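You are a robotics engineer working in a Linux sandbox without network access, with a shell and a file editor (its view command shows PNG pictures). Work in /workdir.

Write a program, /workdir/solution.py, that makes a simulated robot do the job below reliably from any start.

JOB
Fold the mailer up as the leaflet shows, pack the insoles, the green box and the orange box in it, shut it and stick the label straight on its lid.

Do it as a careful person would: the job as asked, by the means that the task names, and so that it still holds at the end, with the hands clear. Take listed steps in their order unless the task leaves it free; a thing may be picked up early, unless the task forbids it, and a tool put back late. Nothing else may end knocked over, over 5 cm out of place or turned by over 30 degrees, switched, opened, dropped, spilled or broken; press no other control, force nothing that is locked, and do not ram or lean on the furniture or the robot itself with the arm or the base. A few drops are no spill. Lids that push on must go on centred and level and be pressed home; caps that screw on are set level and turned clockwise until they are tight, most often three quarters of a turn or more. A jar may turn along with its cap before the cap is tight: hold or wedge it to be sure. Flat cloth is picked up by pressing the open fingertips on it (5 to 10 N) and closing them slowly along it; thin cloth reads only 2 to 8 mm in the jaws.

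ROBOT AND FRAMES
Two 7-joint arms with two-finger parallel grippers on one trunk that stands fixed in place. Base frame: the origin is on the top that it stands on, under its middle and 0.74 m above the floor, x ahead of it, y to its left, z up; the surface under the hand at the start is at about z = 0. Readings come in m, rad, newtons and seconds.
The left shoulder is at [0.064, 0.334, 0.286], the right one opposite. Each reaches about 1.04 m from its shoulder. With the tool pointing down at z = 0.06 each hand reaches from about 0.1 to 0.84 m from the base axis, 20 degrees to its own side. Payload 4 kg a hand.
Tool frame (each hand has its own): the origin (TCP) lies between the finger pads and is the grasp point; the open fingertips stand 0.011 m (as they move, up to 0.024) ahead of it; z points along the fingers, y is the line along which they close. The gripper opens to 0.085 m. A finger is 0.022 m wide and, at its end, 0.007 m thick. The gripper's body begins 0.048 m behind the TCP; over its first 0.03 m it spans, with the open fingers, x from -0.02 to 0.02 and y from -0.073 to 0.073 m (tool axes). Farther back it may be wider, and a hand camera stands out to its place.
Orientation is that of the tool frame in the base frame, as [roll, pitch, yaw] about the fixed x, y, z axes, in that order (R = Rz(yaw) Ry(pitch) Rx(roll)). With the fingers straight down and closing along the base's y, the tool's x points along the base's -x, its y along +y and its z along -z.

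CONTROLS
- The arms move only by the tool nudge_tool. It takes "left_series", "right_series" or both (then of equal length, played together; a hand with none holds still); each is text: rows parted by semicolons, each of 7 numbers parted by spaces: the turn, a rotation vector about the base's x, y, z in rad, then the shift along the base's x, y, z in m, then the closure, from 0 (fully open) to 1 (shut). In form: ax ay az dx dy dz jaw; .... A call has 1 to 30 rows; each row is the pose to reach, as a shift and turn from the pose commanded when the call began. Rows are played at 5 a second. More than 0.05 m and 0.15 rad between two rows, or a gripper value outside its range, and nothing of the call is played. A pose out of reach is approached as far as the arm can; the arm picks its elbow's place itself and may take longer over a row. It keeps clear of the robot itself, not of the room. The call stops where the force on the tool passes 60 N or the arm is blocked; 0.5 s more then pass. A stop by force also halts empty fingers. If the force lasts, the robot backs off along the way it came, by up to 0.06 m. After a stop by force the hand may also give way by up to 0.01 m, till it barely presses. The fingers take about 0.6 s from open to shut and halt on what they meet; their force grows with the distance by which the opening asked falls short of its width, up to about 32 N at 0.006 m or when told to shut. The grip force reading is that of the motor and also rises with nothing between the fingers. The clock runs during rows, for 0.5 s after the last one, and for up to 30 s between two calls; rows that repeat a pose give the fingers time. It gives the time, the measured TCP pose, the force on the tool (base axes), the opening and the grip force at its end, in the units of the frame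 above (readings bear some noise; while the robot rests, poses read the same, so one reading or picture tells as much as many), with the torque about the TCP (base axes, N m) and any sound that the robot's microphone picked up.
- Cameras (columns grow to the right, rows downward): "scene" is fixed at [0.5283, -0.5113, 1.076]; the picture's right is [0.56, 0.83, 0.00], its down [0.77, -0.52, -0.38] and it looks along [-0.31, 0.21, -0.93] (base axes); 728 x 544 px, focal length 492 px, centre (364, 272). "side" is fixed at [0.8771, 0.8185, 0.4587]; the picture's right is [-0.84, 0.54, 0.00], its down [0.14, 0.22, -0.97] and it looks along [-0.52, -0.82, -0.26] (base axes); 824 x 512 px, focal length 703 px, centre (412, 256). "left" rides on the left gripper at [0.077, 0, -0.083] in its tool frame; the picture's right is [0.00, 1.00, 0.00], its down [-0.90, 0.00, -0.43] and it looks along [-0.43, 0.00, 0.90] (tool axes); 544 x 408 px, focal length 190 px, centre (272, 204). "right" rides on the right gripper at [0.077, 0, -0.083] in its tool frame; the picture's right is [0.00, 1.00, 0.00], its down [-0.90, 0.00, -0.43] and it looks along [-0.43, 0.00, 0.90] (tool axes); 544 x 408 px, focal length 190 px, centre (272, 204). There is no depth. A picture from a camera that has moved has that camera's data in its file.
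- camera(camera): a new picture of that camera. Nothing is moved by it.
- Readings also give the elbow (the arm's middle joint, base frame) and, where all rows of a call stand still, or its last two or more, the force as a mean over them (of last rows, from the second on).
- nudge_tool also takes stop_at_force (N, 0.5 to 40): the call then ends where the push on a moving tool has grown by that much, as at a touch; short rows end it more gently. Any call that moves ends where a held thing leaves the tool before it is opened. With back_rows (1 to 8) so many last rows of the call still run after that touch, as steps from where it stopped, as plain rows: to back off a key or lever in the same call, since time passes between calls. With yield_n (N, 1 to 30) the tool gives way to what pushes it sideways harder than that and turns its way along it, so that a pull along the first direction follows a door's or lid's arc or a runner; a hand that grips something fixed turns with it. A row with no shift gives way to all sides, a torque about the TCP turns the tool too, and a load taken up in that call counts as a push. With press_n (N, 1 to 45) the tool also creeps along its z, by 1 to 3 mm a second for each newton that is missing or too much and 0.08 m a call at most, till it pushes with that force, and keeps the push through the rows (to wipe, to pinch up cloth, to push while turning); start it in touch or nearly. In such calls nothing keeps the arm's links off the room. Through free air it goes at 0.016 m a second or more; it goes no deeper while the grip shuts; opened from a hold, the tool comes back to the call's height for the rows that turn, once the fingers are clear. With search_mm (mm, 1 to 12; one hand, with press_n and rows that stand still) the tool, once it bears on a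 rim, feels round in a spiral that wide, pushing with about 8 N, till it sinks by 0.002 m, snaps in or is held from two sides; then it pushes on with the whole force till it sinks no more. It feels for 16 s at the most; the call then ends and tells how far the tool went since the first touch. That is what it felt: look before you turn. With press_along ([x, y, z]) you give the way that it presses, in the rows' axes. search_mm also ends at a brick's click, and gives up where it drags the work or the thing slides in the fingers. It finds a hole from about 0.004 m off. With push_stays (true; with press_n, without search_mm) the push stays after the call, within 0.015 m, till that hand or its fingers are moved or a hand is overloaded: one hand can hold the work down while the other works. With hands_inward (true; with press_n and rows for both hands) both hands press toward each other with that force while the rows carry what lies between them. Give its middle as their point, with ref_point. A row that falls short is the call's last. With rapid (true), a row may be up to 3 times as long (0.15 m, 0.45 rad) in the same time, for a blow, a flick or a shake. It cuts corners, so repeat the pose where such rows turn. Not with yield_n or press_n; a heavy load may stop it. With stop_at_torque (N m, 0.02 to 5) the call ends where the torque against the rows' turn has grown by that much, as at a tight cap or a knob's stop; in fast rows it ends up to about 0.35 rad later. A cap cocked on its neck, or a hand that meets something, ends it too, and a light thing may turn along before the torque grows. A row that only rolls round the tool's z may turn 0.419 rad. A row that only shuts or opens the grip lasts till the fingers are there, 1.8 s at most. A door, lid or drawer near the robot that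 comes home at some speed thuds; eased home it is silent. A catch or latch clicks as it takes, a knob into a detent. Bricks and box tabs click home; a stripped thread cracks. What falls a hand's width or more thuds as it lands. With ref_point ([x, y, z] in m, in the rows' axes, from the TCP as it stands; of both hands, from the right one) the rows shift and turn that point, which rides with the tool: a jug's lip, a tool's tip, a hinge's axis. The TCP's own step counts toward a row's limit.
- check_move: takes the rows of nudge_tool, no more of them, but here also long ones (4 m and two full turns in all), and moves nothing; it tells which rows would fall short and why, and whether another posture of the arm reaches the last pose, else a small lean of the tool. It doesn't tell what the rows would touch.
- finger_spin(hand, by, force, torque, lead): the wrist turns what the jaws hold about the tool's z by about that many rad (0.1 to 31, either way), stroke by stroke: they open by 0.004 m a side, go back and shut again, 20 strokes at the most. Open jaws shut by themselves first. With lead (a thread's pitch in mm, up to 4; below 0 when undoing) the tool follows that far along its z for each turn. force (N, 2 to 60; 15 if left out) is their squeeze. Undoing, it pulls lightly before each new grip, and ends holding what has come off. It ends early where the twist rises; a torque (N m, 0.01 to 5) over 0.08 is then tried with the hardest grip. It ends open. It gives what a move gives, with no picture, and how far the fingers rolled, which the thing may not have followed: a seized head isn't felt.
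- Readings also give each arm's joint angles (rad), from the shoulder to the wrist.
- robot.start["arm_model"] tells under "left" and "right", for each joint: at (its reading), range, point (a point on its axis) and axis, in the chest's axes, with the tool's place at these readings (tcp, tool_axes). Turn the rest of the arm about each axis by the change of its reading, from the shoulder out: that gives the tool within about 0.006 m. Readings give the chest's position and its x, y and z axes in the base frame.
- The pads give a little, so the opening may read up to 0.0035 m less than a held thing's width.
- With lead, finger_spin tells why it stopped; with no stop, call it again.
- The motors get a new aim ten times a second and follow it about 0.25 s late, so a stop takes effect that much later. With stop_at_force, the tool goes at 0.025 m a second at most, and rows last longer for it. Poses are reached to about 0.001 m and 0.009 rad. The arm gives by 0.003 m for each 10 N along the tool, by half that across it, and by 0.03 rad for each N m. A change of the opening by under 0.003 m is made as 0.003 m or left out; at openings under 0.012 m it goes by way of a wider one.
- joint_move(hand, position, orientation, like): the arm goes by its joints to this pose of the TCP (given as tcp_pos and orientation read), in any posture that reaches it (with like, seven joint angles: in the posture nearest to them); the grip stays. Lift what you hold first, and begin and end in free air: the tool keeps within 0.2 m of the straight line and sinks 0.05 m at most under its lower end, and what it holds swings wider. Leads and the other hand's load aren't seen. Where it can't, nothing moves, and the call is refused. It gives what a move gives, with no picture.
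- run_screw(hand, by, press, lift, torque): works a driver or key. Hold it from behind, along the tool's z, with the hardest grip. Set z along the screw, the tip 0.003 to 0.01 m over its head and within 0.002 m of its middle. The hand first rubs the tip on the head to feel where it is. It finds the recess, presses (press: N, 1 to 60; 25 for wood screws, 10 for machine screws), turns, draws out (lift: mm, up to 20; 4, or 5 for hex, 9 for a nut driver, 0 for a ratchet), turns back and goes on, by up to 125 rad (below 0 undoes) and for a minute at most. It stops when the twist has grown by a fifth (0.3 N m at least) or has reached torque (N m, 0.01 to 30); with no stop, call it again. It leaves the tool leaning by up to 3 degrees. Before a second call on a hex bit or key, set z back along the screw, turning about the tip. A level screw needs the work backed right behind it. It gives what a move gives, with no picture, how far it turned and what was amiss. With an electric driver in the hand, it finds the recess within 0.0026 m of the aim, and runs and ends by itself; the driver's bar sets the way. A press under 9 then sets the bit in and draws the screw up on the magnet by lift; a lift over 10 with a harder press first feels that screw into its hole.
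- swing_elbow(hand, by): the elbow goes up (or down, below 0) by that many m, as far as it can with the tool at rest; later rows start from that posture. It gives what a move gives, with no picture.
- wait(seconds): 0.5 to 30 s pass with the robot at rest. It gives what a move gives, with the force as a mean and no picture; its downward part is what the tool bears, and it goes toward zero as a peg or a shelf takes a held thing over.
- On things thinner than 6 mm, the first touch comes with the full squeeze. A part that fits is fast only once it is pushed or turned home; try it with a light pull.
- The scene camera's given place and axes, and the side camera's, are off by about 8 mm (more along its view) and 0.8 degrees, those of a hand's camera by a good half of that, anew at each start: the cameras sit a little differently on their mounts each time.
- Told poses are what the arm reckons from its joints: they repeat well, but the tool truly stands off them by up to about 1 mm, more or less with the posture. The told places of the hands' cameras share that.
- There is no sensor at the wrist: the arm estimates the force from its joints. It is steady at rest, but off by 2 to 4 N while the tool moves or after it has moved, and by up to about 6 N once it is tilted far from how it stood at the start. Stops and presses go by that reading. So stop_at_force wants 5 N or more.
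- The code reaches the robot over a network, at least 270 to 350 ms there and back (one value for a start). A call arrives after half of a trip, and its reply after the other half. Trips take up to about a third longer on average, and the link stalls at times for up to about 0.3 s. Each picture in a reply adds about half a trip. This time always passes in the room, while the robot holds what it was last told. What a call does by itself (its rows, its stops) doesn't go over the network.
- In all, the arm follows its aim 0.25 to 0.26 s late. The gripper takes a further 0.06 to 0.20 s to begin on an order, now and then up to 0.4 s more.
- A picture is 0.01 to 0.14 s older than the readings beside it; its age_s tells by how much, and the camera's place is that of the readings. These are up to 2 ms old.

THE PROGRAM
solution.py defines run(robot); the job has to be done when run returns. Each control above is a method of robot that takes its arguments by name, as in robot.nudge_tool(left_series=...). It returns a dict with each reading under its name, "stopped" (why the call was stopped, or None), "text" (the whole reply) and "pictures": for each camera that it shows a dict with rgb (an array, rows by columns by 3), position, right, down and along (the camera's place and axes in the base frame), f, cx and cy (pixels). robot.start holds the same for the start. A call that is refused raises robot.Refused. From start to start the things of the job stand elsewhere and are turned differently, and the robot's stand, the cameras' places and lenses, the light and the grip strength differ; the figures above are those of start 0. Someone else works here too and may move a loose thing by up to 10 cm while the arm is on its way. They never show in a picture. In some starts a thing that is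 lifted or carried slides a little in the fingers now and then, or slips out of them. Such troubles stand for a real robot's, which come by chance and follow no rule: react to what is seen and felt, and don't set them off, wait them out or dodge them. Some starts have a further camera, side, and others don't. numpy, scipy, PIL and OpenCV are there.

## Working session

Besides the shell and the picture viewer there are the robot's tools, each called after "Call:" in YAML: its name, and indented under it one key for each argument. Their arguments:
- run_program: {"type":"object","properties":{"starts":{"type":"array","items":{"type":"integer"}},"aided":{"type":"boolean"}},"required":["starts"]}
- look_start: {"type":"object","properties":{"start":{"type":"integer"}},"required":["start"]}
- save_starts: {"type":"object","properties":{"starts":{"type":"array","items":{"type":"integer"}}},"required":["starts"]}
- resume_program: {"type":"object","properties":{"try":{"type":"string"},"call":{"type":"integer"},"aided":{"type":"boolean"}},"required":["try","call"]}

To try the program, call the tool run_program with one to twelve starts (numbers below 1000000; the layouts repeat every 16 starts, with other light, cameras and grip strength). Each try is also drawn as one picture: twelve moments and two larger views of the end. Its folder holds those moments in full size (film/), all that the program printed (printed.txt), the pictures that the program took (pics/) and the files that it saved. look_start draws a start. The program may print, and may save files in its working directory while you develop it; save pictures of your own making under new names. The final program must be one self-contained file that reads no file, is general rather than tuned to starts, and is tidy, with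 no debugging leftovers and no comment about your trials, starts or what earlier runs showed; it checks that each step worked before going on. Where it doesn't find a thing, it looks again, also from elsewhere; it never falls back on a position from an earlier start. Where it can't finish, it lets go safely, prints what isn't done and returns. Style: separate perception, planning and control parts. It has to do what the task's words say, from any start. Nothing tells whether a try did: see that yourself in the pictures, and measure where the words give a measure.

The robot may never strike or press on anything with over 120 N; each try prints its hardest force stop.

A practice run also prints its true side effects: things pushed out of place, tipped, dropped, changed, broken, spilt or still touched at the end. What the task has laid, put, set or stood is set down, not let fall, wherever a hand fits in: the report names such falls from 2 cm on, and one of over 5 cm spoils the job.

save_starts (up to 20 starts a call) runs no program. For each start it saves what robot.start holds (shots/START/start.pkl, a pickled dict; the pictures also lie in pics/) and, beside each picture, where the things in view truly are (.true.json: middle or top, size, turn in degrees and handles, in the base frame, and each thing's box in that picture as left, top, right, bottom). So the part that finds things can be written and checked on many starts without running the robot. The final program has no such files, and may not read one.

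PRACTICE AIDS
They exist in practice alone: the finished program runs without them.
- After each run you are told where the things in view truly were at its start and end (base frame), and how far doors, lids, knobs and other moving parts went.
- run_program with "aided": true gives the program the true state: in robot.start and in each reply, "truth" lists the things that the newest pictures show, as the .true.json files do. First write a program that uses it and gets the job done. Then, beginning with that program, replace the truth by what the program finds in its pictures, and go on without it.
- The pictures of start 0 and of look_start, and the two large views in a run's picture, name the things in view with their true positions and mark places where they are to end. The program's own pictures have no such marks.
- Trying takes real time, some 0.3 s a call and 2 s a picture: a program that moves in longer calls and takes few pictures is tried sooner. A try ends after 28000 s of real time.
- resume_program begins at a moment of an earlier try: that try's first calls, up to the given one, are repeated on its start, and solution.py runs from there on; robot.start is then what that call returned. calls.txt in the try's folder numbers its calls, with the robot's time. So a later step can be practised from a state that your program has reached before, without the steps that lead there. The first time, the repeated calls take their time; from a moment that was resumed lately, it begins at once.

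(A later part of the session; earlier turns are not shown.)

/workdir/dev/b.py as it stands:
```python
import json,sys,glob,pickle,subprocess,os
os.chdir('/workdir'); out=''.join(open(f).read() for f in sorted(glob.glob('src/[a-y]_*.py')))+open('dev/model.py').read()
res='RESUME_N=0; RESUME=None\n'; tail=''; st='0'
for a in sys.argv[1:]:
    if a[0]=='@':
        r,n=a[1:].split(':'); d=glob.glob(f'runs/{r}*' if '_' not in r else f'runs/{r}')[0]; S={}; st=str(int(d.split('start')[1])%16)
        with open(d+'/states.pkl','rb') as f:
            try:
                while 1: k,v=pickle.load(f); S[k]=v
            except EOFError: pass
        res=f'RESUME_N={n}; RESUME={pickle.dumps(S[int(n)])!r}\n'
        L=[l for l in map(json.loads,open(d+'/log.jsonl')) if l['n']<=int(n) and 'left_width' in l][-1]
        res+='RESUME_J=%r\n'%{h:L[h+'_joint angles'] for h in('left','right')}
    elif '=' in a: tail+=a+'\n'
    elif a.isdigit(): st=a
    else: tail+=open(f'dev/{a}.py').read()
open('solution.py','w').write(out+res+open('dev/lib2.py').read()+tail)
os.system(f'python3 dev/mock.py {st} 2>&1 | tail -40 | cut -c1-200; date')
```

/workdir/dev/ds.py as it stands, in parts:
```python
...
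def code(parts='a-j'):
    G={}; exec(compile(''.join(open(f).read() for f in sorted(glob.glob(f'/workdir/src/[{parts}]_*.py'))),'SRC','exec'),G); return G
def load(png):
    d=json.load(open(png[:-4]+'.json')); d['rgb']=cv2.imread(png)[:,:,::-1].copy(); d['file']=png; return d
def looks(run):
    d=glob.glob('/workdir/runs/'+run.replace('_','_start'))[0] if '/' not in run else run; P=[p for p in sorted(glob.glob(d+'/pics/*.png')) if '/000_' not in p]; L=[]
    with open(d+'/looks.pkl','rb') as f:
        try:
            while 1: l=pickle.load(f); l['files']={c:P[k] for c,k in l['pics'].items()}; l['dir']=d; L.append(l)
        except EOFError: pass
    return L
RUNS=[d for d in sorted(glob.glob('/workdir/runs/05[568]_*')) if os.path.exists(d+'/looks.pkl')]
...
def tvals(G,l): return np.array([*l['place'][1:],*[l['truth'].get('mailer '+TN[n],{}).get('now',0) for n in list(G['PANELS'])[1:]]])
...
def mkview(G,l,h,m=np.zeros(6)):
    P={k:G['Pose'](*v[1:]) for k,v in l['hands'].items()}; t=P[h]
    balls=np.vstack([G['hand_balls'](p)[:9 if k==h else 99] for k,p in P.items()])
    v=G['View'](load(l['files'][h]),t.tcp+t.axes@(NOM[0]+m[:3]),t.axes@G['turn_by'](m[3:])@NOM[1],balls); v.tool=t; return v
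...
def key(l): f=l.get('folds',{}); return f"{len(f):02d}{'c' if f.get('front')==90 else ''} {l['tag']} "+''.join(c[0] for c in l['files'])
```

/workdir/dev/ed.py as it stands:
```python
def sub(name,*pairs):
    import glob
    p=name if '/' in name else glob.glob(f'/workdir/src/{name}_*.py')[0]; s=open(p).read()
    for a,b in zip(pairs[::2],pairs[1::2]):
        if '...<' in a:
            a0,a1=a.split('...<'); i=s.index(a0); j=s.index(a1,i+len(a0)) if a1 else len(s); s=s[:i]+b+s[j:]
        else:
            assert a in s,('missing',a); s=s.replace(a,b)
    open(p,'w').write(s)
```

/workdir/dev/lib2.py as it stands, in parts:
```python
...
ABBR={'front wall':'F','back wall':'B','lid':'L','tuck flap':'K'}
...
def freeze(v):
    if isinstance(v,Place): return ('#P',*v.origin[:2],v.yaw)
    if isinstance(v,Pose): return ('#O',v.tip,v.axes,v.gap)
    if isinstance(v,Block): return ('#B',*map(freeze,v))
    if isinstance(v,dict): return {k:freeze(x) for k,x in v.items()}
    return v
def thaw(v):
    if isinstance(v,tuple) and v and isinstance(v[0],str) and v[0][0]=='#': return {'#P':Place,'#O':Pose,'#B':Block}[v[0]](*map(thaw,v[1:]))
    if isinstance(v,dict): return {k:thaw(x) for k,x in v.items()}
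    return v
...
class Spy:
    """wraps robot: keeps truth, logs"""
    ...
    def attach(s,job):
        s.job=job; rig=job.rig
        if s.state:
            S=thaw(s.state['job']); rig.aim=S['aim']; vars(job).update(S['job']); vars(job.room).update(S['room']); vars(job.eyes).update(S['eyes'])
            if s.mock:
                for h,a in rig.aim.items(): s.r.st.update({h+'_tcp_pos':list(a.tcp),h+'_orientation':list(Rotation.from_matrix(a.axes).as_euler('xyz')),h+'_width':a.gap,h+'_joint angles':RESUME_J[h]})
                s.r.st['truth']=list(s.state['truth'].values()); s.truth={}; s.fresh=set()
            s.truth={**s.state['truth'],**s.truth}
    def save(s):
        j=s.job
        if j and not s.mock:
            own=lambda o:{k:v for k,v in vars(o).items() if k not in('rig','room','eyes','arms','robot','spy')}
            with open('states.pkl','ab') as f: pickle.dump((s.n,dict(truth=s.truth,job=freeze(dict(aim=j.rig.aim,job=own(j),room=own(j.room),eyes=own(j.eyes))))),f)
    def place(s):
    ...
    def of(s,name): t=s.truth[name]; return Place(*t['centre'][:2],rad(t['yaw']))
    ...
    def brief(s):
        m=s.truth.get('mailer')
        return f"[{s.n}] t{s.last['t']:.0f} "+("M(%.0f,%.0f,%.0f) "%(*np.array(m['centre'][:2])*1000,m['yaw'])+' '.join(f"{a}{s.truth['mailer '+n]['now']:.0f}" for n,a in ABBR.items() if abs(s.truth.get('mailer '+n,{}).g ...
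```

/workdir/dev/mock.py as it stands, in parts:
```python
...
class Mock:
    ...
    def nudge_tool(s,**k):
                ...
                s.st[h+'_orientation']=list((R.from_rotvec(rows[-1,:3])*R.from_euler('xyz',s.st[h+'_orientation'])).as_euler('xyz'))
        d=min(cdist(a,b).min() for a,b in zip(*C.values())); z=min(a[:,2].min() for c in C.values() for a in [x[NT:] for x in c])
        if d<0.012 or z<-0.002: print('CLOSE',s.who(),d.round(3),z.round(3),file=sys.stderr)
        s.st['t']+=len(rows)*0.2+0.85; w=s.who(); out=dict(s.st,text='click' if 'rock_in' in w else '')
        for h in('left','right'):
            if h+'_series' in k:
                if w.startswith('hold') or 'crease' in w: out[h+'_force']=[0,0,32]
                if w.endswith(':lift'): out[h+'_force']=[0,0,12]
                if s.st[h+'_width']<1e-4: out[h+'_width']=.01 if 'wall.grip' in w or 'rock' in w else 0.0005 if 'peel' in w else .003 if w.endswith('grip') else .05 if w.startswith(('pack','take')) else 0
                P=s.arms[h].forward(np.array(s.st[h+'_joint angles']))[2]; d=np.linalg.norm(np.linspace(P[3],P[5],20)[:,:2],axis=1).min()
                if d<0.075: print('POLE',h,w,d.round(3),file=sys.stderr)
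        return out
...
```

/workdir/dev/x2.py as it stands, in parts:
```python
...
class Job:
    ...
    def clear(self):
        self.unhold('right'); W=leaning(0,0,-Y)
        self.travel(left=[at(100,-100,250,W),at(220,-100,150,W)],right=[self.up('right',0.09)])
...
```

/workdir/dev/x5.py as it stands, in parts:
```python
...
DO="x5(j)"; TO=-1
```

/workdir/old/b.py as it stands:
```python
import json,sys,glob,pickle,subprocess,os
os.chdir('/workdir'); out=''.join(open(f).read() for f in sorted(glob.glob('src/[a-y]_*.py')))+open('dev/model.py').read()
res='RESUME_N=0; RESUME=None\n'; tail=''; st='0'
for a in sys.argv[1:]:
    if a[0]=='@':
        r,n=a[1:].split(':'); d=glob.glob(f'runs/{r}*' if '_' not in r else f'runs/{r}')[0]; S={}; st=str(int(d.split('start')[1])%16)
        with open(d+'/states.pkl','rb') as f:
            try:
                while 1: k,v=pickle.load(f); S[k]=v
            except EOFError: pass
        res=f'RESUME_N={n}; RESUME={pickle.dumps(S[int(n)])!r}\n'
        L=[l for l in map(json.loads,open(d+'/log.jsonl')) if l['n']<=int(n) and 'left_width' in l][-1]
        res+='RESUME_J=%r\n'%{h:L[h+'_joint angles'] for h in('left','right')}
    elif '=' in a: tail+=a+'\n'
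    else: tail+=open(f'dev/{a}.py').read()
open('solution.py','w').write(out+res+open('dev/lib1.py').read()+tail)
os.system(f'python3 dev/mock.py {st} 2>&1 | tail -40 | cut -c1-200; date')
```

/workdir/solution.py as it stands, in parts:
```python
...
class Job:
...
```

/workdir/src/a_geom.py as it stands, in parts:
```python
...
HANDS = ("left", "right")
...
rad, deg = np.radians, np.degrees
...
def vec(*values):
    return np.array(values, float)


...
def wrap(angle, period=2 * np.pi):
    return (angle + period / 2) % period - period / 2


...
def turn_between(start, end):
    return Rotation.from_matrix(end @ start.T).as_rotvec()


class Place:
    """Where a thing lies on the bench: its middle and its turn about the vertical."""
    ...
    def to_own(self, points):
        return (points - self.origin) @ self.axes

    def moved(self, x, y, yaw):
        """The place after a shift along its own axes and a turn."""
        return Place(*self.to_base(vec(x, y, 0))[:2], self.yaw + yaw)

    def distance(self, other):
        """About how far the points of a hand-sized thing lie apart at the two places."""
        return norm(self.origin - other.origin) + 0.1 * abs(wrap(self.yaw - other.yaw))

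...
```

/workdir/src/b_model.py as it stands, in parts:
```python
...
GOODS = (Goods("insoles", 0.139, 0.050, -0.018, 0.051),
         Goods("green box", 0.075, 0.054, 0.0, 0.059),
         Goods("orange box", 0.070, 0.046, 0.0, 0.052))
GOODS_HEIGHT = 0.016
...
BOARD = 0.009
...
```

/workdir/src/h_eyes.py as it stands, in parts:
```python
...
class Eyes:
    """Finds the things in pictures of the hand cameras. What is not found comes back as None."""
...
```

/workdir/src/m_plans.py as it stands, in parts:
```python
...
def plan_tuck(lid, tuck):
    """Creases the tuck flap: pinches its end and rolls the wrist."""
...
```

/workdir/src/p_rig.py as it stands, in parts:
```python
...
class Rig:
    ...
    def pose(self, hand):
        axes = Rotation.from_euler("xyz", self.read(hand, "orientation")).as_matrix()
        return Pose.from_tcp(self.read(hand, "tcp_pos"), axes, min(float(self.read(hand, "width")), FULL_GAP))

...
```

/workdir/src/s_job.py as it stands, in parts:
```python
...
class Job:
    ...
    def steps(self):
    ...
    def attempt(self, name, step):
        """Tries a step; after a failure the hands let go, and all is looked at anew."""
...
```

```bash
cd /workdir && PYTHONPATH=dev python3 - <<'E'
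from ed import sub
sub('dev/lib2.py','''    if isinstance(v,dict): return {k:freeze(x) for k,x in v.items()}''','''    if isinstance(v,Goods): return ('#G',*v)
    if isinstance(v,Sighting): return ('#S',*map(freeze,v))
    if isinstance(v,list): return list(map(freeze,v))
    if isinstance(v,dict): return {freeze(k):freeze(x) for k,x in v.items()}''',"'#B':Block}","'#B':Block,'#G':lambda n,*a:[g for g in GOODS if g.name==n][0],'#S':Sighting}",
'''    if isinstance(v,dict): return {k:thaw(x) for k,x in v.items()}''','''    if isinstance(v,list): return list(map(thaw,v))
    if isinstance(v,dict): return {thaw(k):thaw(x) for k,x in v.items()}''',"'robot','spy')}","'robot','spy','card','open_pictures') and not callable(v)}")
sub('dev/mock.py',"w.startswith(('pack','take'))","w.startswith(('pack','pick','set_down'))")
E
cat > dev/real.py <<'E'
class MockEyes:
    def __init__(e,s): e.spy=s; e.mounts={}
    def calibrate(e,*a): pass
    def view(e,*a): pass
    def find_blank(e,v): return e.spy.place()
    def find_mailer(e,v,place,folds,ch): return place,ch
    def find_goods(e,v,g,foot=BOARD,around=None): return Sighting(around or e.spy.of(g.name),foot+GOODS_HEIGHT)
    def find_label(e,v,around=None): return e.spy.of('label')
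    def find_stuck_label(e,v,m): return m
    def find_held_label(e,v,h,g): return g
TN={'front':'front wall','back':'back wall','lid':'lid','tuck':'tuck flap'}
for _s,_a in((1,'right '),(-1,'left ')): TN.update({('front ear',_s):_a+'front ear',('back ear',_s):_a+'back ear',('wing',_s):_a+'lid wing',('outer',_s):_a+'outer wall',('top',_s):_a+'wall top',('inner',_s):_a+'inner wall'})
def watch(s,j):
    views,fm,cf,fg,fl,fh,fs=j.views,j.eyes.find_mailer,j.eyes.card.fit,j.eyes.find_goods,j.eyes.find_label,j.eyes.find_held_label,j.eyes.find_stuck_label; fits=[]; s.errs=[]; s.sups=[]
    def w_views(*hands):
        hands=hands or HANDS; s.look=dict(n=s.n,tag=s.tag,pics={h:s.npic+k for k,h in enumerate(hands)},hands=freeze({h:j.rig.pose(h) for h in HANDS}),mounts=j.eyes.mounts); return views(*hands)
    def log(kind,**k):
        with open('looks.pkl','ab') as f: pickle.dump(dict(s.look,kind=kind,truth=s.truth,fresh=s.fresh,place=freeze(s.place()) if 'mailer' in s.truth else None,**freeze(k)),f)
    def w_cf(*a,**k): f=cf(*a,**k); fits.append(f); return f
    def w_fm(v,place,folds,ch):
        fits.clear(); p,A=fm(v,place,folds,ch); log('mailer',prior=place,folds=dict(folds),changes=ch,result=p,angles=A); sup=max(f.support for f in fits); s.sups.append(sup); bad=sup<.46; msg=''
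        if p and 'mailer' in s.fresh:
            T=s.place(); e=vec(*T.to_own(p.origin)[:2]*1e3,deg(wrap(p.yaw-T.yaw))); s.errs.append(e); bad|=abs(e).max()>2.5; msg+=' err %.1f,%.1f,%.1f'%tuple(e)
            for n,a in A.items():
                t=s.truth.get('mailer '+TN[n],{})
                if t.get('name') in s.fresh and abs(t['now']-a)>6: bad=True; msg+=f" {ABBR[TN[n]]}{a:.0f}/{t['now']:.0f}"
        if bad: print('  LOOK',s.n,s.tag,' '.join('%.2f:%.0f'%(f.support,f.score) for f in fits)+msg)
        return p,A
    def w_fg(v,g,*a): r=fg(v,g,*a); log(g.name,result=r,args=list(a)); return r
    def w_fl(v,*a): r=fl(v,*a); log('label',result=r); return r
    def w_fh(v,h,g):
        r=fh(v,h,g); log('held',result=r)
        if r: print('  held %.1f,%.1f,%.1f'%(*(r.tip-g.tip)[:2]*1e3,deg(turn_between(g.axes,r.axes)[2])),end='')
        return r
    def w_fs(v,m):
        r=fs(v,m); log('stuck',result=r)
        if r: print('  stuck %.1f,%.1f,%.1f'%(*m.to_own(r.origin)[:2]*1e3,deg(wrap(r.yaw-m.yaw,np.pi))))
        return r
    j.views,j.eyes.find_mailer,j.eyes.card.fit,j.eyes.find_goods,j.eyes.find_label,j.eyes.find_held_label,j.eyes.find_stuck_label=w_views,w_fm,w_cf,w_fg,w_fl,w_fh,w_fs
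FROM,TO=0,99; DO=None
def run(robot):
    global find_bench_front
    s=Spy(robot); s.start.setdefault('pictures',{}); j=Job(s)
    if s.mock: j.eyes=MockEyes(s); find_bench_front=lambda v,M:0.305 if M.origin[0]<0.16 else 0.36; sys.stdout=sys.stderr
    else: watch(s,j)
    s.attach(j)
    if RESUME and not s.mock: j.eyes.calibrate=lambda *a:None
    if DO: exec(DO)
    for k,(name,step) in list(enumerate(j.steps()))[FROM:TO+1]:
        if not j.attempt(name,step): print('GAVE UP'); break
        print(f'{k}:{s.n}',end=' ')
    s.save(); print(s.brief())
    if not s.mock: print('minsup %.2f'%min(s.sups,default=0),'maxerr',abs(np.array(s.errs)).max(0).round(1) if s.errs else '')
E
for n in 0 1 5; do python3 dev/b.py real $n; done
```

```text
Traceback (most recent call last):
  File "/workdir/dev/mock.py", line 87, in <module>
    with contextlib.redirect_stdout(io.StringIO()): G['run'](m)
                                                    ~~~~~~~~^^^
  File "/workdir/solution.py", line 2044, in run
    if not j.attempt(name,step): print('GAVE UP'); break
           ~~~~~~~~~^^^^^^^^^^^
  File "/workdir/solution.py", line 1884, in attempt
    self.survey()
    ~~~~~~~~~~~^^
  File "/workdir/solution.py", line 1522, in survey
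    self.places = choose_places(self.room)
                  ~~~~~~~~~~~~~^^^^^^^^^^^
  File "/workdir/solution.py", line 1344, in choose_places
    ("wing", -1): ((0.255, -0.15, 112), [plan_wall_grip(1), plan_tuck(), plan_wing(-1)]),
                                                            ~~~~~~~~~^^
TypeError: plan_tuck() missing 2 required positional arguments: 'lid' and 'tuck'
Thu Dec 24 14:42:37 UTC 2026
Traceback (most recent call last):
  File "/workdir/dev/mock.py", line 87, in <module>
    with contextlib.redirect_stdout(io.StringIO()): G['run'](m)
                                                    ~~~~~~~~^^^
  File "/workdir/solution.py", line 2044, in run
    if not j.attempt(name,step): print('GAVE UP'); break
           ~~~~~~~~~^^^^^^^^^^^
  File "/workdir/solution.py", line 1884, in attempt
    self.survey()
    ~~~~~~~~~~~^^
  File "/workdir/solution.py", line 1522, in survey
    self.places = choose_places(self.room)
                  ~~~~~~~~~~~~~^^^^^^^^^^^
  File "/workdir/solution.py", line 1344, in choose_places
    ("wing", -1): ((0.255, -0.15, 112), [plan_wall_grip(1), plan_tuck(), plan_wing(-1)]),
                                                            ~~~~~~~~~^^
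TypeError: plan_tuck() missing 2 required positional arguments: 'lid' and 'tuck'
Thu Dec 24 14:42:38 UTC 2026
Traceback (most recent call last):
  File "/workdir/dev/mock.py", line 87, in <module>
    with contextlib.redirect_stdout(io.StringIO()): G['run'](m)
                                                    ~~~~~~~~^^^
  File "/workdir/solution.py", line 2044, in run
    if not j.attempt(name,step): print('GAVE UP'); break
           ~~~~~~~~~^^^^^^^^^^^
  File "/workdir/solution.py", line 1884, in attempt
    self.survey()
    ~~~~~~~~~~~^^
  File "/workdir/solution.py", line 1522, in survey
    self.places = choose_places(self.room)
                  ~~~~~~~~~~~~~^^^^^^^^^^^
  File "/workdir/solution.py", line 1344, in choose_places
    ("wing", -1): ((0.255, -0.15, 112), [plan_wall_grip(1), plan_tuck(), plan_wing(-1)]),
                                                            ~~~~~~~~~^^
TypeError: plan_tuck() missing 2 required positional arguments: 'lid' and 'tuck'
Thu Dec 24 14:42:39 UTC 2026
```

```bash
cd /workdir && PYTHONPATH=dev python3 - <<'E'
from ed import sub
sub('m','plan_tuck()','plan_tuck(-24, 23)')
E
for n in 0 1 5; do python3 dev/b.py real $n; done; cd dev; cat > o7.py <<'E'
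from ds import *
import time,sys; from multiprocessing import Pool
G=code(); globals().update({k:v for k,v in G.items() if not k.startswith('__')}); MT=pickle.load(open('mounts3.pkl','rb')); np.set_printoptions(precision=1,suppress=True,linewidth=220); eyes=Eyes({}); card=eyes.card; cv2.setNumThreads(1)
def one(r):
    R=[]; rng=np.random.default_rng(int(r[-2:])); L=[l for l in looks(r) if l['kind']=='mailer']
    for k,l in list(enumerate(L))[int(r[-1])%6::6]:
        V=[mkview(G,l,h,MT[r,h][0]) for h in l['files']]; x=tvals(G,l); T=Place(*x[:3]); folds={n:a for n,a in zip(card.names[1:],x[3:]) if abs(a)>1.5}
        a=rng.uniform(0,6.3); t=time.time(); p,_=eyes.find_mailer(V,T.moved(*vec(np.cos(a),np.sin(a))*rng.uniform(.03,.1),rng.normal()*.2),folds,{})
        R.append((key(l),p.distance(T)*1e3 if p else -1,time.time()-t))
    return R
with Pool(2) as p: R=sum(p.map(one,[r for r in RUNS if r[-2:] in('48','52','53','54','59','47')],1),[])
print(len(R),np.mean([r[2] for r in R]),[(r[0],round(r[1])) for r in R if not 0<=r[1]<4])
E
OMP_NUM_THREADS=1 python3 o7.py
```

```text
CLOSE lift_edge:lift 0.008 0.011
0:22 While trying to fold the back wall up: the mailer slipped from the fingers
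1:66 While trying to fold the first side in: the mailer slipped from the fingers
While trying to fold the first side in: the mailer slipped from the fingers
While trying to fold the first side in: the mailer slipped from the fingers
While trying to fold the first side in: the mailer slipped from the fingers
GAVE UP
[177] t323 M(221,-220,96) 
mock ok, t 323
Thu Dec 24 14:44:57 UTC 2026
CLOSE lift_edge:lift 0.006 0.006
CLOSE lift_edge:leave 0.012 0.006
0:22 While trying to fold the back wall up: the mailer slipped from the fingers
1:65 While trying to fold the first side in: the mailer slipped from the fingers
While trying to fold the first side in: the mailer slipped from the fingers
While trying to fold the first side in: the mailer slipped from the fingers
While trying to fold the first side in: the mailer slipped from the fingers
GAVE UP
[174] t320 M(157,-172,106) 
mock ok, t 320
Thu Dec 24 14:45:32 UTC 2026
CLOSE lift_edge:lift 0.008 0.011
0:22 While trying to fold the back wall up: the mailer slipped from the fingers
1:66 While trying to fold the first side in: the mailer slipped from the fingers
While trying to fold the first side in: the mailer slipped from the fingers
While trying to fold the first side in: the mailer slipped from the fingers
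While trying to fold the first side in: the mailer slipped from the fingers
GAVE UP
[177] t324 M(187,-134,55) 
mock ok, t 324
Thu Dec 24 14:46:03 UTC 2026
42 12.18887362026033 [('14c pack r', 7), ('14c pack r', 5)]
```

```bash
cd /workdir && sed -i "s/.003 if w.endswith('grip')/.003 if w.endswith(('grip','carry'))/" dev/mock.py && python3 dev/lg.py 058 carry lw rw | tr '\n' ' ' | cut -c1-700; echo; python3 dev/b.py real 15
```

```text
## 058_start48 24 carry lw=2.8 93 carry rw=2.8 187 carry lw=9.5 222 carry rw=9.5 ## 058_start49 24 carry lw=2.9 79 carry rw=3.2 ## 058_start50 24 carry lw=2.9 69 carry rw=2.9 ## 058_start52 24 carry lw=2.7 69 carry rw=2.7 190 carry lw=9.5 225 carry rw=9.5 ## 058_start53 24 carry lw=2.6 69 carry rw=2.6 189 carry lw=9.6 224 carry rw=9.6 ## 058_start54 24 carry lw=2.7 104 carry rw=2.7 198 carry lw=9.5 233 carry rw=9.5 ## 058_start55 24 carry lw=2.9 69 carry rw=3.1 ## 058_start59 23 carry lw=2.8 78 carry rw=2.8 197 carry lw=9.5 232 carry rw=9.5 

CLOSE lift_edge:lift 0.008 0.011
0:22 1:55 2:110 3:159 4:172 5:185 6:198 7:225 8:241 9:256 10:275 [275] t550 M(152,-175,79) 
mock ok, t 550
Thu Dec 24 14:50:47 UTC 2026
```

Call:
run_program:
  starts: [81,82,87,90,92,95]
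  aided: true

```text
start 81: the program ran to its end; ended at 787 s after 323 calls; force stops 0; side effects: none; picture: runs/062_start81/film.png
truly, at the start (base frame, m): mailer middle [0.157, -0.172, 0.002], turned 106.0 degrees; insoles middle [0.182, -0.628, 0.017], turned -173.0 degrees; mailer inside top [0.153, -0.173, 0.003], turned 106.0 degrees; green box middle [0.173, -0.548, 0.017], turned -173.0 degrees; orange box middle [0.163, -0.463, 0.017], turned -173.0 degrees; label middle [0.107, 0.163, 0.075], turned 62.0 degrees; work t-shirt middle [-0.102, -0.782, 0.048], its own corners (two of the hem, then the upper outer ends) [[-0.111, -0.688, 0.008], [-0.083, -0.792, 0.006], [-0.231, -0.701, 0.016], [-0.043, -0.713, 0.005]], the middle of its top edge [-0.135, -0.892, 0.008], 12% lying open; laundry tub middle [-0.125, -0.79, 0.043], turned -180.0 degrees; mailer front wall middle [0.233, -0.15, 0.002], turned to 0.0 degrees (shut 90.0, open 0.0); mailer right front ear middle [0.201, -0.043, 0.002], turned to -0.0 degrees (shut 90.0, open 0.0); mailer left front ear middle [0.263, -0.257, 0.002], turned to -0.0 degrees (shut 90.0, open 0.0); goods board middle [0.173, -0.553, 0.005], turned -173.0 degrees; mailer right outer wall middle [0.122, -0.053, 0.002], turned to -0.0 degrees (shut 90.0, open 0.0); mailer right wall top middle [0.113, -0.021, 0.002], turned to -0.0 degrees (shut 90.0, open 0.0); mailer right inner wall middle [0.103, 0.011, 0.002], turned to -0.0 degrees (shut 90.0, open 0.0); mailer left outer wall middle [0.192, -0.291, 0.002], turned to -0.0 degrees (shut 90.0, open 0.0)
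truly, at the end (base frame, m): mailer middle [0.257, -0.144, 0.002], turned 103.0 degrees; insoles middle [0.26, -0.147, 0.011], turned -72.0 degrees; mailer inside top [0.254, -0.145, 0.003], turned 103.0 degrees; green box middle [0.258, -0.145, 0.027], turned -77.0 degrees; orange box middle [0.258, -0.146, 0.043], turned -76.0 degrees; label middle [0.258, -0.145, 0.062], turned 102.0 degrees; mailer lid middle [0.257, -0.144, 0.06], turned to 91.3 degrees (shut 90.0, open 0.0); mailer back wall middle [0.21, -0.155, 0.032], turned to 91.2 degrees (shut 90.0, open 0.0); mailer left wall top middle [0.278, -0.232, 0.063], turned to 82.6 degrees (shut 90.0, open 0.0); mailer right front ear middle [0.264, -0.05, 0.031], turned to 89.4 degrees (shut 90.0, open 0.0); mailer right wall top middle [0.237, -0.056, 0.063], turned to 81.8 degrees (shut 90.0, open 0.0); mailer left lid wing middle [0.275, -0.224, 0.038], turned to 90.2 degrees (shut 90.0, open 0.0); mailer left back ear middle [0.252, -0.238, 0.03], turned to 89.9 degrees (shut 90.0, open 0.0); mailer left inner wall middle [0.277, -0.228, 0.034], turned to 96.6 degrees (shut 90.0, open 0.0); mailer left outer wall middle [0.279, -0.235, 0.032], turned to 89.6 degrees (shut 90.0, open 0.0); mailer right lid wing middle [0.238, -0.065, 0.038], turned to 91.8 degrees (shut 90.0, open 0.0)
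truly, parts that move: mailer front wall turns from 90 (shut) to 0 (open) degrees: 0 at the start, 0 to 145.8 on the way, 89.2 at the end; mailer right front ear turns from 90 (shut) to 0 (open) degrees: -0 at the start, -26.2 to 165.5 on the way, 89.4 at the end; mailer left front ear turns from 90 (shut) to 0 (open) degrees: -0 at the start, -26.2 to 165.7 on the way, 89.9 at the end; mailer right outer wall turns from 90 (shut) to 0 (open) degrees: -0 at the start, -0 to 90.6 on the way, 89.6 at the end; mailer right wall top turns from 90 (shut) to 0 (open) degrees: -0 at the start, -0 to 98.3 on the way, 81.8 at the end; mailer right inner wall turns from 90 (shut) to 0 (open) degrees: -0 at the start, -0 to 106.9 on the way, 97.5 at the end; mailer left outer wall turns from 90 (shut) to 0 (open) degrees: -0 at the start, -0.1 to 90.5 on the way, 89.6 at the end; mailer left inner wall turns from 90 (shut) to 0 (open) degrees: -0 at the start, -0 to 110.4 on the way, 96.6 at the end
0:23 1:57   LOOK 86 fold_side:roll.looks 0.38:32 0.37:31
While trying to fold the first side in: the mailer is not where it was
  LOOK 108 fold_side:roll.looks 0.34:26 0.34:26
While trying to fold the first side in: the mailer is not where it was
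  LOOK 130 fold_side:roll.looks 0.45:38 0.46:39 err -0.3,1.0,-0.2
  LOOK 150 roll_wall:roll.looks 0.62:50 0.49:40 err -0.5,-0.4,-0.1 T+91/81
2:157   LOOK 195 roll_wall:roll.looks 0.63:45 0.50:36 err 0.4,-1.7,-0.0 T-90/81
3:205 4:218 5:231 6:244 7:271 8:287   STOP 297 shut:guide row 10 (left hand): the held thing left the tool; the commanded pose is now the
9:304   held -0.4,-2.0,-1.0  stuck 0.2,-0.9,-1.3
10:323 [323] t787 M(257,-144,103) F89 B91 L91 K88 Ef+89 Eb+89 O+90 T+82 I+98 W+92 Ef-90 Eb-90 O-90 T-83 I-97 W-90
minsup 0.34 maxerr [2.1 1.7 0.5]

start 82: the program ran to its end; ended at 745 s after 316 calls; force stops 0; side effects: none; picture: runs/062_start82/film.png
truly, at the start (base frame, m): mailer middle [0.194, -0.166, 0.002], turned 98.0 degrees; insoles middle [0.204, -0.698, 0.017], turned 180.0 degrees; mailer inside top [0.19, -0.167, 0.003], turned 98.0 degrees; green box middle [0.205, -0.618, 0.017], turned 180.0 degrees; orange box middle [0.205, -0.533, 0.017], turned 180.0 degrees; label middle [0.15, 0.129, 0.075], turned 86.0 degrees; goods board middle [0.205, -0.623, 0.005], turned 180.0 degrees; work t-shirt middle [-0.052, -0.832, 0.048], its own corners (two of the hem, then the upper outer ends) [[-0.061, -0.738, 0.008], [-0.033, -0.842, 0.006], [-0.181, -0.751, 0.016], [0.007, -0.763, 0.005]], the middle of its top edge [-0.085, -0.942, 0.008], 12% lying open; mailer front wall middle [0.273, -0.154, 0.002], turned to 0.0 degrees (shut 90.0, open 0.0); mailer right front ear middle [0.255, -0.045, 0.002], turned to -0.0 degrees (shut 90.0, open 0.0); laundry tub middle [-0.075, -0.84, 0.043], turned -180.0 degrees; mailer left front ear middle [0.288, -0.265, 0.002], turned to -0.0 degrees (shut 90.0, open 0.0); mailer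 right outer wall middle [0.176, -0.043, 0.002], turned to -0.0 degrees (shut 90.0, open 0.0); mailer right wall top middle [0.171, -0.01, 0.002], turned to -0.0 degrees (shut 90.0, open 0.0); mailer right inner wall middle [0.166, 0.023, 0.002], turned to -0.0 degrees (shut 90.0, open 0.0); mailer left outer wall middle [0.213, -0.289, 0.002], turned to -0.0 degrees (shut 90.0, open 0.0)
truly, at the end (base frame, m): mailer middle [0.252, -0.147, 0.002], turned 106.0 degrees; insoles middle [0.255, -0.148, 0.011], turned -70.0 degrees; mailer inside top [0.248, -0.148, 0.003], turned 106.0 degrees; green box middle [0.254, -0.147, 0.027], turned -74.0 degrees; orange box middle [0.254, -0.146, 0.043], turned -73.0 degrees; label middle [0.15, 0.129, 0.075], turned 86.0 degrees; mailer left wall top middle [0.277, -0.233, 0.063], turned to 83.5 degrees (shut 90.0, open 0.0); goods board middle [0.205, -0.623, 0.005], turned 180.0 degrees; label feeder middle [0.1, 0.133, 0.038], turned 86.0 degrees; mailer left outer wall middle [0.278, -0.237, 0.032], turned to 89.6 degrees (shut 90.0, open 0.0); mailer left lid wing middle [0.274, -0.226, 0.039], turned to 90.5 degrees (shut 90.0, open 0.0); mailer left back ear middle [0.251, -0.241, 0.03], turned to 89.7 degrees (shut 90.0, open 0.0); mailer left inner wall middle [0.276, -0.23, 0.034], turned to 95.8 degrees (shut 90.0, open 0.0); mailer left front ear middle [0.304, -0.225, 0.031], turned to 89.7 degrees (shut 90.0, open 0.0); mailer right wall top middle [0.226, -0.06, 0.063], turned to 80.8 degrees (shut 90.0, open 0.0); mailer right front ear middle [0.253, -0.052, 0.031], turned to 89.4 degrees (shut 90.0, open 0.0)
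truly, parts that move: mailer front wall turns from 90 (shut) to 0 (open) degrees: 0 at the start, 0 to 145.1 on the way, 89.2 at the end; mailer right front ear turns from 90 (shut) to 0 (open) degrees: -0 at the start, -24.2 to 161.3 on the way, 89.4 at the end; mailer left front ear turns from 90 (shut) to 0 (open) degrees: -0 at the start, -24.2 to 166.9 on the way, 89.7 at the end; mailer right outer wall turns from 90 (shut) to 0 (open) degrees: -0 at the start, -0 to 90.5 on the way, 89.6 at the end; mailer right wall top turns from 90 (shut) to 0 (open) degrees: -0 at the start, -0 to 98.8 on the way, 80.8 at the end; mailer right inner wall turns from 90 (shut) to 0 (open) degrees: -0 at the start, -0 to 112 on the way, 98.4 at the end; mailer left outer wall turns from 90 (shut) to 0 (open) degrees: -0 at the start, -0.1 to 90.6 on the way, 89.6 at the end; mailer left inner wall turns from 90 (shut) to 0 (open) degrees: -0 at the start, -0 to 111 on the way, 95.8 at the end
0:23 1:57   LOOK 95 roll_wall:roll.looks 0.60:47 0.48:37 err 0.2,-0.2,-0.0 T+91/81
2:102   LOOK 140 roll_wall:roll.looks 0.65:47 0.50:37 err 0.3,-0.4,-0.4 T-90/82
3:150 4:163 5:176 6:189 7:216 8:232 9:248 While trying to stick the label on: the label has moved
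While trying to stick the label on: the label has moved
While trying to stick the label on: the label has moved
While trying to stick the label on: the label has moved
GAVE UP
[316] t745 M(252,-147,106) F89 B91 L91 K89 Ef+89 Eb+89 O+90 T+81 I+98 W+91 Ef-90 Eb-90 O-90 T-84 I-96 W-90
minsup 0.48 maxerr [1.4 2.2 0.7]

start 87: the program ran to its end; ended at 824 s after 324 calls; force stops 0; side effects: none; picture: runs/062_start87/film.png
truly, at the start (base frame, m): mailer middle [0.197, -0.252, 0.002], turned 80.0 degrees; insoles middle [-0.003, -0.633, 0.017], turned 96.0 degrees; mailer inside top [0.193, -0.251, 0.003], turned 80.0 degrees; green box middle [0.077, -0.625, 0.017], turned 96.0 degrees; orange box middle [0.162, -0.617, 0.017], turned 96.0 degrees; label middle [0.187, 0.048, 0.075], turned 81.0 degrees; mailer left front ear middle [0.254, -0.375, 0.002], turned to -0.0 degrees (shut 90.0, open 0.0); mailer right front ear middle [0.293, -0.156, 0.002], turned to -0.0 degrees (shut 90.0, open 0.0); mailer right inner wall middle [0.23, -0.064, 0.002], turned to -0.0 degrees (shut 90.0, open 0.0); mailer left inner wall middle [0.164, -0.44, 0.002], turned to -0.0 degrees (shut 90.0, open 0.0)
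truly, at the end (base frame, m): mailer middle [0.253, -0.146, 0.002], turned 107.0 degrees; insoles middle [0.254, -0.147, 0.011], turned -68.0 degrees; mailer inside top [0.249, -0.147, 0.003], turned 107.0 degrees; green box middle [0.255, -0.147, 0.027], turned -73.0 degrees; orange box middle [0.255, -0.147, 0.043], turned -73.0 degrees; label middle [0.255, -0.148, 0.062], turned 105.0 degrees; mailer lid middle [0.253, -0.146, 0.06], turned to 91.3 degrees (shut 90.0, open 0.0); mailer back wall middle [0.207, -0.16, 0.032], turned to 91.2 degrees (shut 90.0, open 0.0); mailer left wall top middle [0.279, -0.232, 0.062], turned to 91.3 degrees (shut 90.0, open 0.0); mailer right front ear middle [0.254, -0.052, 0.031], turned to 89.4 degrees (shut 90.0, open 0.0); mailer left lid wing middle [0.274, -0.223, 0.038], turned to 94.7 degrees (shut 90.0, open 0.0); mailer right wall top middle [0.227, -0.06, 0.063], turned to 87.5 degrees (shut 90.0, open 0.0); mailer left back ear middle [0.253, -0.24, 0.03], turned to 89.9 degrees (shut 90.0, open 0.0); mailer left inner wall middle [0.278, -0.229, 0.033], turned to 88.0 degrees (shut 90.0, open 0.0); mailer left outer wall middle [0.28, -0.236, 0.032], turned to 89.6 degrees (shut 90.0, open 0.0); mailer right lid wing middle [0.228, -0.069, 0.038], turned to 91.8 degrees (shut 90.0, open 0.0)
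truly, parts that move: mailer left front ear turns from 90 (shut) to 0 (open) degrees: -0 at the start, -27.9 to 163.8 on the way, 89.7 at the end; mailer right front ear turns from 90 (shut) to 0 (open) degrees: -0 at the start, -27.9 to 161.1 on the way, 89.4 at the end; mailer right inner wall turns from 90 (shut) to 0 (open) degrees: -0 at the start, -0 to 112.5 on the way, 91.8 at the end; mailer left inner wall turns from 90 (shut) to 0 (open) degrees: -0 at the start, -0 to 110.2 on the way, 88 at the end; mailer left wall top turns from 90 (shut) to 0 (open) degrees: -0 at the start, -1.2 to 98.9 on the way, 91.3 at the end; mailer left outer wall turns from 90 (shut) to 0 (open) degrees: -0 at the start, -0.1 to 90.5 on the way, 89.6 at the end; mailer front wall turns from 90 (shut) to 0 (open) degrees: 0 at the start, 0 to 146.8 on the way, 89.2 at the end; mailer left back ear turns from 90 (shut) to 0 (open) degrees: 0 at the start, -32.3 to 160.4 on the way, 89.9 at the end
  LOOK 11 lift_edge:worker_comes 0.40:38 0.41:38 err -0.6,1.0,-0.2
0:23   LOOK 27 bring:comes 0.46:69 0.46:68 err -0.9,1.5,-0.3
1:57 2:101 3:149 4:162 5:175 6:188 While trying to fold the first wing in: the fold ('wing', -1) is at -0 degrees
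7:243 8:259   LOOK 275 shut:looks 0.49:55 0.29:40 err -0.9,0.1,-0.4 L84/76 K92/100
While trying to shut the lid: the fold lid is at 84 degrees
  LOOK 289 survey 0.43:61 0.43:60 err 1.4,2.6,-0.1
9:305   held -1.3,-3.9,-1.6  stuck -0.7,-1.9,-2.2
10:324 [324] t823 M(253,-146,107) F89 B91 L91 K88 Ef+89 Eb+89 O+90 T+88 I+92 W+92 Ef-90 Eb-90 O-90 T-91 I-88 W-95
minsup 0.41 maxerr [2.3 2.6 0.7]

start 90: the program ran to its end; ended at 656 s after 269 calls; force stops 0; side effects: none; picture: runs/062_start90/film.png
truly, at the start (base frame, m): mailer middle [0.211, -0.173, 0.002], turned 65.0 degrees; insoles middle [0.039, -0.554, 0.017], turned 93.0 degrees; mailer inside top [0.207, -0.171, 0.003], turned 65.0 degrees; green box middle [0.119, -0.55, 0.017], turned 93.0 degrees; orange box middle [0.204, -0.546, 0.017], turned 93.0 degrees; label middle [0.179, 0.145, 0.075], turned 99.0 degrees; work t-shirt middle [-0.052, -0.832, 0.048], its own corners (two of the hem, then the upper outer ends) [[-0.061, -0.738, 0.008], [-0.033, -0.842, 0.006], [-0.181, -0.751, 0.016], [0.007, -0.763, 0.005]], the middle of its top edge [-0.085, -0.942, 0.008], 12% lying open; goods board middle [0.114, -0.551, 0.005], turned 93.0 degrees; mailer right front ear middle [0.328, -0.104, 0.002], turned to -0.0 degrees (shut 90.0, open 0.0); laundry tub middle [-0.075, -0.84, 0.043], turned -180.0 degrees; mailer right inner wall middle [0.291, 0.001, 0.002], turned to -0.0 degrees (shut 90.0, open 0.0); mailer right wall top middle [0.277, -0.029, 0.002], turned to -0.0 degrees (shut 90.0, open 0.0); mailer right outer wall middle [0.263, -0.06, 0.002], turned to -0.0 degrees (shut 90.0, open 0.0); mailer front wall middle [0.283, -0.206, 0.002], turned to 0.0 degrees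 (shut 90.0, open 0.0)
truly, at the end (base frame, m): mailer middle [0.253, -0.147, 0.002], turned 106.0 degrees; insoles middle [0.255, -0.148, 0.011], turned -69.0 degrees; mailer inside top [0.249, -0.148, 0.003], turned 106.0 degrees; green box middle [0.252, -0.145, 0.027], turned -74.0 degrees; orange box middle [0.253, -0.147, 0.043], turned -74.0 degrees; label middle [0.254, -0.149, 0.063], turned 105.0 degrees; mailer lid middle [0.252, -0.147, 0.06], turned to 91.4 degrees (shut 90.0, open 0.0); mailer back wall middle [0.206, -0.161, 0.032], turned to 91.2 degrees (shut 90.0, open 0.0); mailer left wall top middle [0.278, -0.234, 0.063], turned to 83.7 degrees (shut 90.0, open 0.0); mailer left lid wing middle [0.274, -0.226, 0.038], turned to 90.7 degrees (shut 90.0, open 0.0); mailer right front ear middle [0.255, -0.053, 0.031], turned to 89.4 degrees (shut 90.0, open 0.0); mailer right wall top middle [0.228, -0.061, 0.063], turned to 86.7 degrees (shut 90.0, open 0.0); mailer left back ear middle [0.252, -0.241, 0.03], turned to 89.4 degrees (shut 90.0, open 0.0); mailer left inner wall middle [0.277, -0.23, 0.034], turned to 95.5 degrees (shut 90.0, open 0.0); mailer left outer wall middle [0.279, -0.237, 0.032], turned to 89.6 degrees (shut 90.0, open 0.0); mailer tuck flap middle [0.297, -0.134, 0.031], turned to 88.1 degrees (shut 90.0, open 0.0)
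truly, parts that move: mailer right front ear turns from 90 (shut) to 0 (open) degrees: -0 at the start, -27.2 to 164.5 on the way, 89.4 at the end; mailer right inner wall turns from 90 (shut) to 0 (open) degrees: -0 at the start, -0 to 114.4 on the way, 92.6 at the end; mailer right wall top turns from 90 (shut) to 0 (open) degrees: -0 at the start, -0 to 98.8 on the way, 86.7 at the end; mailer right outer wall turns from 90 (shut) to 0 (open) degrees: -0 at the start, -0 to 90.5 on the way, 89.6 at the end; mailer front wall turns from 90 (shut) to 0 (open) degrees: 0 at the start, 0 to 146.2 on the way, 89.2 at the end; mailer left front ear turns from 90 (shut) to 0 (open) degrees: -0 at the start, -27.2 to 164.7 on the way, 89.4 at the end; mailer left inner wall turns from 90 (shut) to 0 (open) degrees: -0 at the start, -0 to 118.4 on the way, 95.5 at the end; mailer left wall top turns from 90 (shut) to 0 (open) degrees: -0 at the start, -1.3 to 99 on the way, 83.7 at the end
0:23 1:58 2:104 3:152 4:165 5:178 6:191 7:218 8:234 9:250   held -2.5,-2.6,-1.6  stuck -1.1,-0.3,-1.2
10:269 [269] t655 M(253,-147,106) F89 B91 L91 K88 Ef+89 Eb+89 O+90 T+87 I+93 W+92 Ef-89 Eb-89 O-90 T-84 I-96 W-91
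minsup 0.52 maxerr [1.7 1.1 0.6]

start 92: the program ran to its end; ended at 687 s after 297 calls; force stops 0; side effects: none; picture: runs/062_start92/film.png
truly, at the start (base frame, m): mailer middle [0.223, -0.235, 0.002], turned 81.0 degrees; insoles middle [0.243, -0.715, 0.017], turned -177.0 degrees; mailer inside top [0.219, -0.234, 0.003], turned 81.0 degrees; green box middle [0.24, -0.634, 0.017], turned -177.0 degrees; orange box middle [0.236, -0.549, 0.017], turned -177.0 degrees; label middle [0.194, 0.05, 0.075], turned 75.0 degrees; goods board middle [0.24, -0.639, 0.005], turned -177.0 degrees; mailer right front ear middle [0.318, -0.138, 0.002], turned to -0.0 degrees (shut 90.0, open 0.0); mailer right inner wall middle [0.253, -0.047, 0.002], turned to -0.0 degrees (shut 90.0, open 0.0); mailer right wall top middle [0.248, -0.079, 0.002], turned to -0.0 degrees (shut 90.0, open 0.0); work t-shirt middle [-0.052, -0.882, 0.048], its own corners (two of the hem, then the upper outer ends) [[-0.061, -0.788, 0.008], [-0.033, -0.892, 0.006], [-0.181, -0.801, 0.016], [0.007, -0.813, 0.005]], the middle of its top edge [-0.085, -0.992, 0.008], 12% lying open; mailer right outer wall middle [0.243, -0.113, 0.002], turned to -0.0 degrees (shut 90.0, open 0.0); mailer front wall middle [0.301, -0.248, 0.002], turned to 0.0 degrees (shut 90.0, open 0.0); label feeder middle [0.145, 0.063, 0.038], turned 75.0 degrees; laundry tub middle [-0.075, -0.89, 0.043], turned -180.0 degrees; mailer right back ear middle [0.164, -0.113, 0.002], turned to 0.0 degrees (shut 90.0, open 0.0)
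truly, at the end (base frame, m): mailer middle [0.249, -0.147, 0.002], turned 106.0 degrees; insoles middle [0.253, -0.15, 0.011], turned -67.0 degrees; mailer inside top [0.245, -0.148, 0.003], turned 106.0 degrees; green box middle [0.249, -0.147, 0.027], turned -73.0 degrees; orange box middle [0.251, -0.149, 0.043], turned -74.0 degrees; label middle [0.251, -0.149, 0.063], turned 104.0 degrees; mailer lid middle [0.249, -0.147, 0.06], turned to 91.5 degrees (shut 90.0, open 0.0); mailer back wall middle [0.203, -0.161, 0.032], turned to 91.1 degrees (shut 90.0, open 0.0); mailer left wall top middle [0.275, -0.234, 0.063], turned to 85.8 degrees (shut 90.0, open 0.0); mailer right front ear middle [0.251, -0.053, 0.031], turned to 89.4 degrees (shut 90.0, open 0.0); mailer left lid wing middle [0.271, -0.226, 0.038], turned to 90.0 degrees (shut 90.0, open 0.0); mailer right wall top middle [0.224, -0.061, 0.063], turned to 85.0 degrees (shut 90.0, open 0.0); mailer left back ear middle [0.249, -0.241, 0.03], turned to 89.4 degrees (shut 90.0, open 0.0); mailer left inner wall middle [0.274, -0.23, 0.033], turned to 93.5 degrees (shut 90.0, open 0.0); mailer left outer wall middle [0.276, -0.237, 0.032], turned to 89.6 degrees (shut 90.0, open 0.0); mailer tuck flap middle [0.294, -0.134, 0.031], turned to 88.1 degrees (shut 90.0, open 0.0)
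truly, parts that move: mailer right front ear turns from 90 (shut) to 0 (open) degrees: -0 at the start, -25.6 to 160.9 on the way, 89.4 at the end; mailer right inner wall turns from 90 (shut) to 0 (open) degrees: -0 at the start, -0 to 113.2 on the way, 94.3 at the end; mailer right wall top turns from 90 (shut) to 0 (open) degrees: -0 at the start, -0 to 98.6 on the way, 85 at the end; mailer right outer wall turns from 90 (shut) to 0 (open) degrees: -0 at the start, -0 to 90.5 on the way, 89.6 at the end; mailer front wall turns from 90 (shut) to 0 (open) degrees: 0 at the start, 0 to 145.6 on the way, 89.3 at the end; mailer right back ear turns from 90 (shut) to 0 (open) degrees: 0 at the start, -13.7 to 159.1 on the way, 89.4 at the end; mailer left front ear turns from 90 (shut) to 0 (open) degrees: -0 at the start, -25.6 to 164.4 on the way, 89.5 at the end; mailer left inner wall turns from 90 (shut) to 0 (open) degrees: -0 at the start, -0 to 112.5 on the way, 93.5 at the end
0:23 1:57 2:102 3:150 4:163 5:176 6:189 7:216 8:232 While trying to shut the lid: the fold lid is at 77 degrees
9:278   held -0.9,-0.8,-1.5  stuck 0.0,0.3,-2.3
10:297 [297] t686 M(249,-147,106) F89 B91 L92 K88 Ef+89 Eb+89 O+90 T+85 I+94 W+91 Ef-90 Eb-89 O-90 T-86 I-94 W-90
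minsup 0.51 maxerr [1.7 1.  0.6]

start 95: the program ran to its end; ended at 909 s after 356 calls; force stops 0; side effects: none; picture: runs/062_start95/film.png
truly, at the start (base frame, m): mailer middle [0.152, -0.175, 0.002], turned 79.0 degrees; insoles middle [-0.008, -0.566, 0.017], turned 87.0 degrees; mailer inside top [0.148, -0.174, 0.003], turned 79.0 degrees; green box middle [0.072, -0.571, 0.017], turned 87.0 degrees; orange box middle [0.157, -0.576, 0.017], turned 87.0 degrees; label middle [0.108, 0.165, 0.075], turned 115.0 degrees; mailer right front ear middle [0.25, -0.081, 0.002], turned to -0.0 degrees (shut 90.0, open 0.0); work t-shirt middle [-0.102, -0.832, 0.048], its own corners (two of the hem, then the upper outer ends) [[-0.111, -0.738, 0.008], [-0.083, -0.842, 0.006], [-0.231, -0.751, 0.016], [-0.043, -0.763, 0.005]], the middle of its top edge [-0.135, -0.942, 0.008], 12% lying open; mailer right inner wall middle [0.189, 0.012, 0.002], turned to -0.0 degrees (shut 90.0, open 0.0); mailer right wall top middle [0.182, -0.02, 0.002], turned to -0.0 degrees (shut 90.0, open 0.0); mailer right outer wall middle [0.176, -0.053, 0.002], turned to -0.0 degrees (shut 90.0, open 0.0); laundry tub middle [-0.125, -0.84, 0.043], turned -180.0 degrees; mailer front wall middle [0.23, -0.19, 0.002], turned to 0.0 degrees (shut 90.0, open 0.0); goods board middle [0.067, -0.571, 0.005], turned 87.0 degrees; mailer right back ear middle [0.097, -0.051, 0.002], turned to 0.0 degrees (shut 90.0, open 0.0); mailer left front ear middle [0.208, -0.299, 0.002], turned to -0.0 degrees (shut 90.0, open 0.0)
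truly, at the end (base frame, m): mailer middle [0.257, -0.145, 0.002], turned 104.0 degrees; insoles middle [0.257, -0.146, 0.011], turned -72.0 degrees; mailer inside top [0.253, -0.146, 0.003], turned 104.0 degrees; green box middle [0.257, -0.144, 0.027], turned -76.0 degrees; orange box middle [0.257, -0.144, 0.043], turned -77.0 degrees; label middle [0.108, 0.165, 0.075], turned 115.0 degrees; mailer tuck flap middle [0.302, -0.133, 0.118], turned to 63.9 degrees (shut 90.0, open 0.0); mailer right lid wing middle [0.239, -0.065, 0.079], turned to 91.6 degrees (shut 90.0, open 0.0); mailer right wall top middle [0.235, -0.057, 0.063], turned to 88.4 degrees (shut 90.0, open 0.0); mailer lid middle [0.244, -0.148, 0.095], turned to 45.5 degrees (shut 90.0, open 0.0); mailer right front ear middle [0.262, -0.051, 0.03], turned to 89.4 degrees (shut 90.0, open 0.0); mailer right outer wall middle [0.234, -0.054, 0.032], turned to 89.6 degrees (shut 90.0, open 0.0); mailer right inner wall middle [0.236, -0.061, 0.033], turned to 90.9 degrees (shut 90.0, open 0.0); mailer right back ear middle [0.209, -0.064, 0.03], turned to 89.4 degrees (shut 90.0, open 0.0); mailer front wall middle [0.304, -0.133, 0.032], turned to 90.7 degrees (shut 90.0, open 0.0); mailer left lid wing middle [0.278, -0.224, 0.079], turned to 90.7 degrees (shut 90.0, open 0.0)
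truly, parts that move: mailer right front ear turns from 90 (shut) to 0 (open) degrees: -0 at the start, -27.4 to 160.8 on the way, 89.4 at the end; mailer right inner wall turns from 90 (shut) to 0 (open) degrees: -0 at the start, -0 to 112 on the way, 90.9 at the end; mailer right wall top turns from 90 (shut) to 0 (open) degrees: -0 at the start, -0 to 98.6 on the way, 88.4 at the end; mailer right outer wall turns from 90 (shut) to 0 (open) degrees: -0 at the start, -0 to 90.5 on the way, 89.6 at the end; mailer front wall turns from 90 (shut) to 0 (open) degrees: 0 at the start, 0 to 146.3 on the way, 90.7 at the end; mailer right back ear turns from 90 (shut) to 0 (open) degrees: 0 at the start, -12.7 to 156.2 on the way, 89.4 at the end; mailer left front ear turns from 90 (shut) to 0 (open) degrees: -0 at the start, -27.4 to 162.8 on the way, 90 at the end; mailer left inner wall turns from 90 (shut) to 0 (open) degrees: -0 at the start, -0 to 114.5 on the way, 92.2 at the end
  LOOK 11 lift_edge:worker_comes 0.45:43 0.45:43 err 0.9,0.1,-0.0
0:23 1:58   LOOK 74 hold:hold 0.44:14 0.42:13 err 0.5,-1.6,0.4
2:114 3:161 4:174 5:187 6:200 7:227 8:243   STOP 254 shut:press_home row 2 (left hand): the held thing left the tool; the commanded pose is now the 
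  LOOK 260 shut:looks 0.33:30 0.20:25 0.32:32
While trying to shut the lid: the mailer is not where it was
  LOOK 274 survey 0.25:38 0.26:38
  LOOK 282 survey 0.31:42 0.31:43
  LOOK 290 survey 0.33:28 0.32:30
While trying to shut the lid: not found: mailer
  LOOK 304 survey 0.33:28 0.34:30
  LOOK 312 survey 0.32:24 0.32:27
  LOOK 320 survey 0.26:37 0.26:39
While trying to shut the lid: not found: mailer
  LOOK 334 survey 0.26:38 0.28:43
  LOOK 342 survey 0.31:42 0.31:44
  LOOK 350 survey 0.36:31 0.37:34
While trying to shut the lid: not found: mailer
GAVE UP
[356] t908 M(257,-145,104) F91 B91 L46 K64 Ef+89 Eb+89 O+90 T+88 I+91 W+92 Ef-90 Eb-90 O-90 T-87 I-92 W-91
minsup 0.26 maxerr [1.8 1.6 0.4]
```

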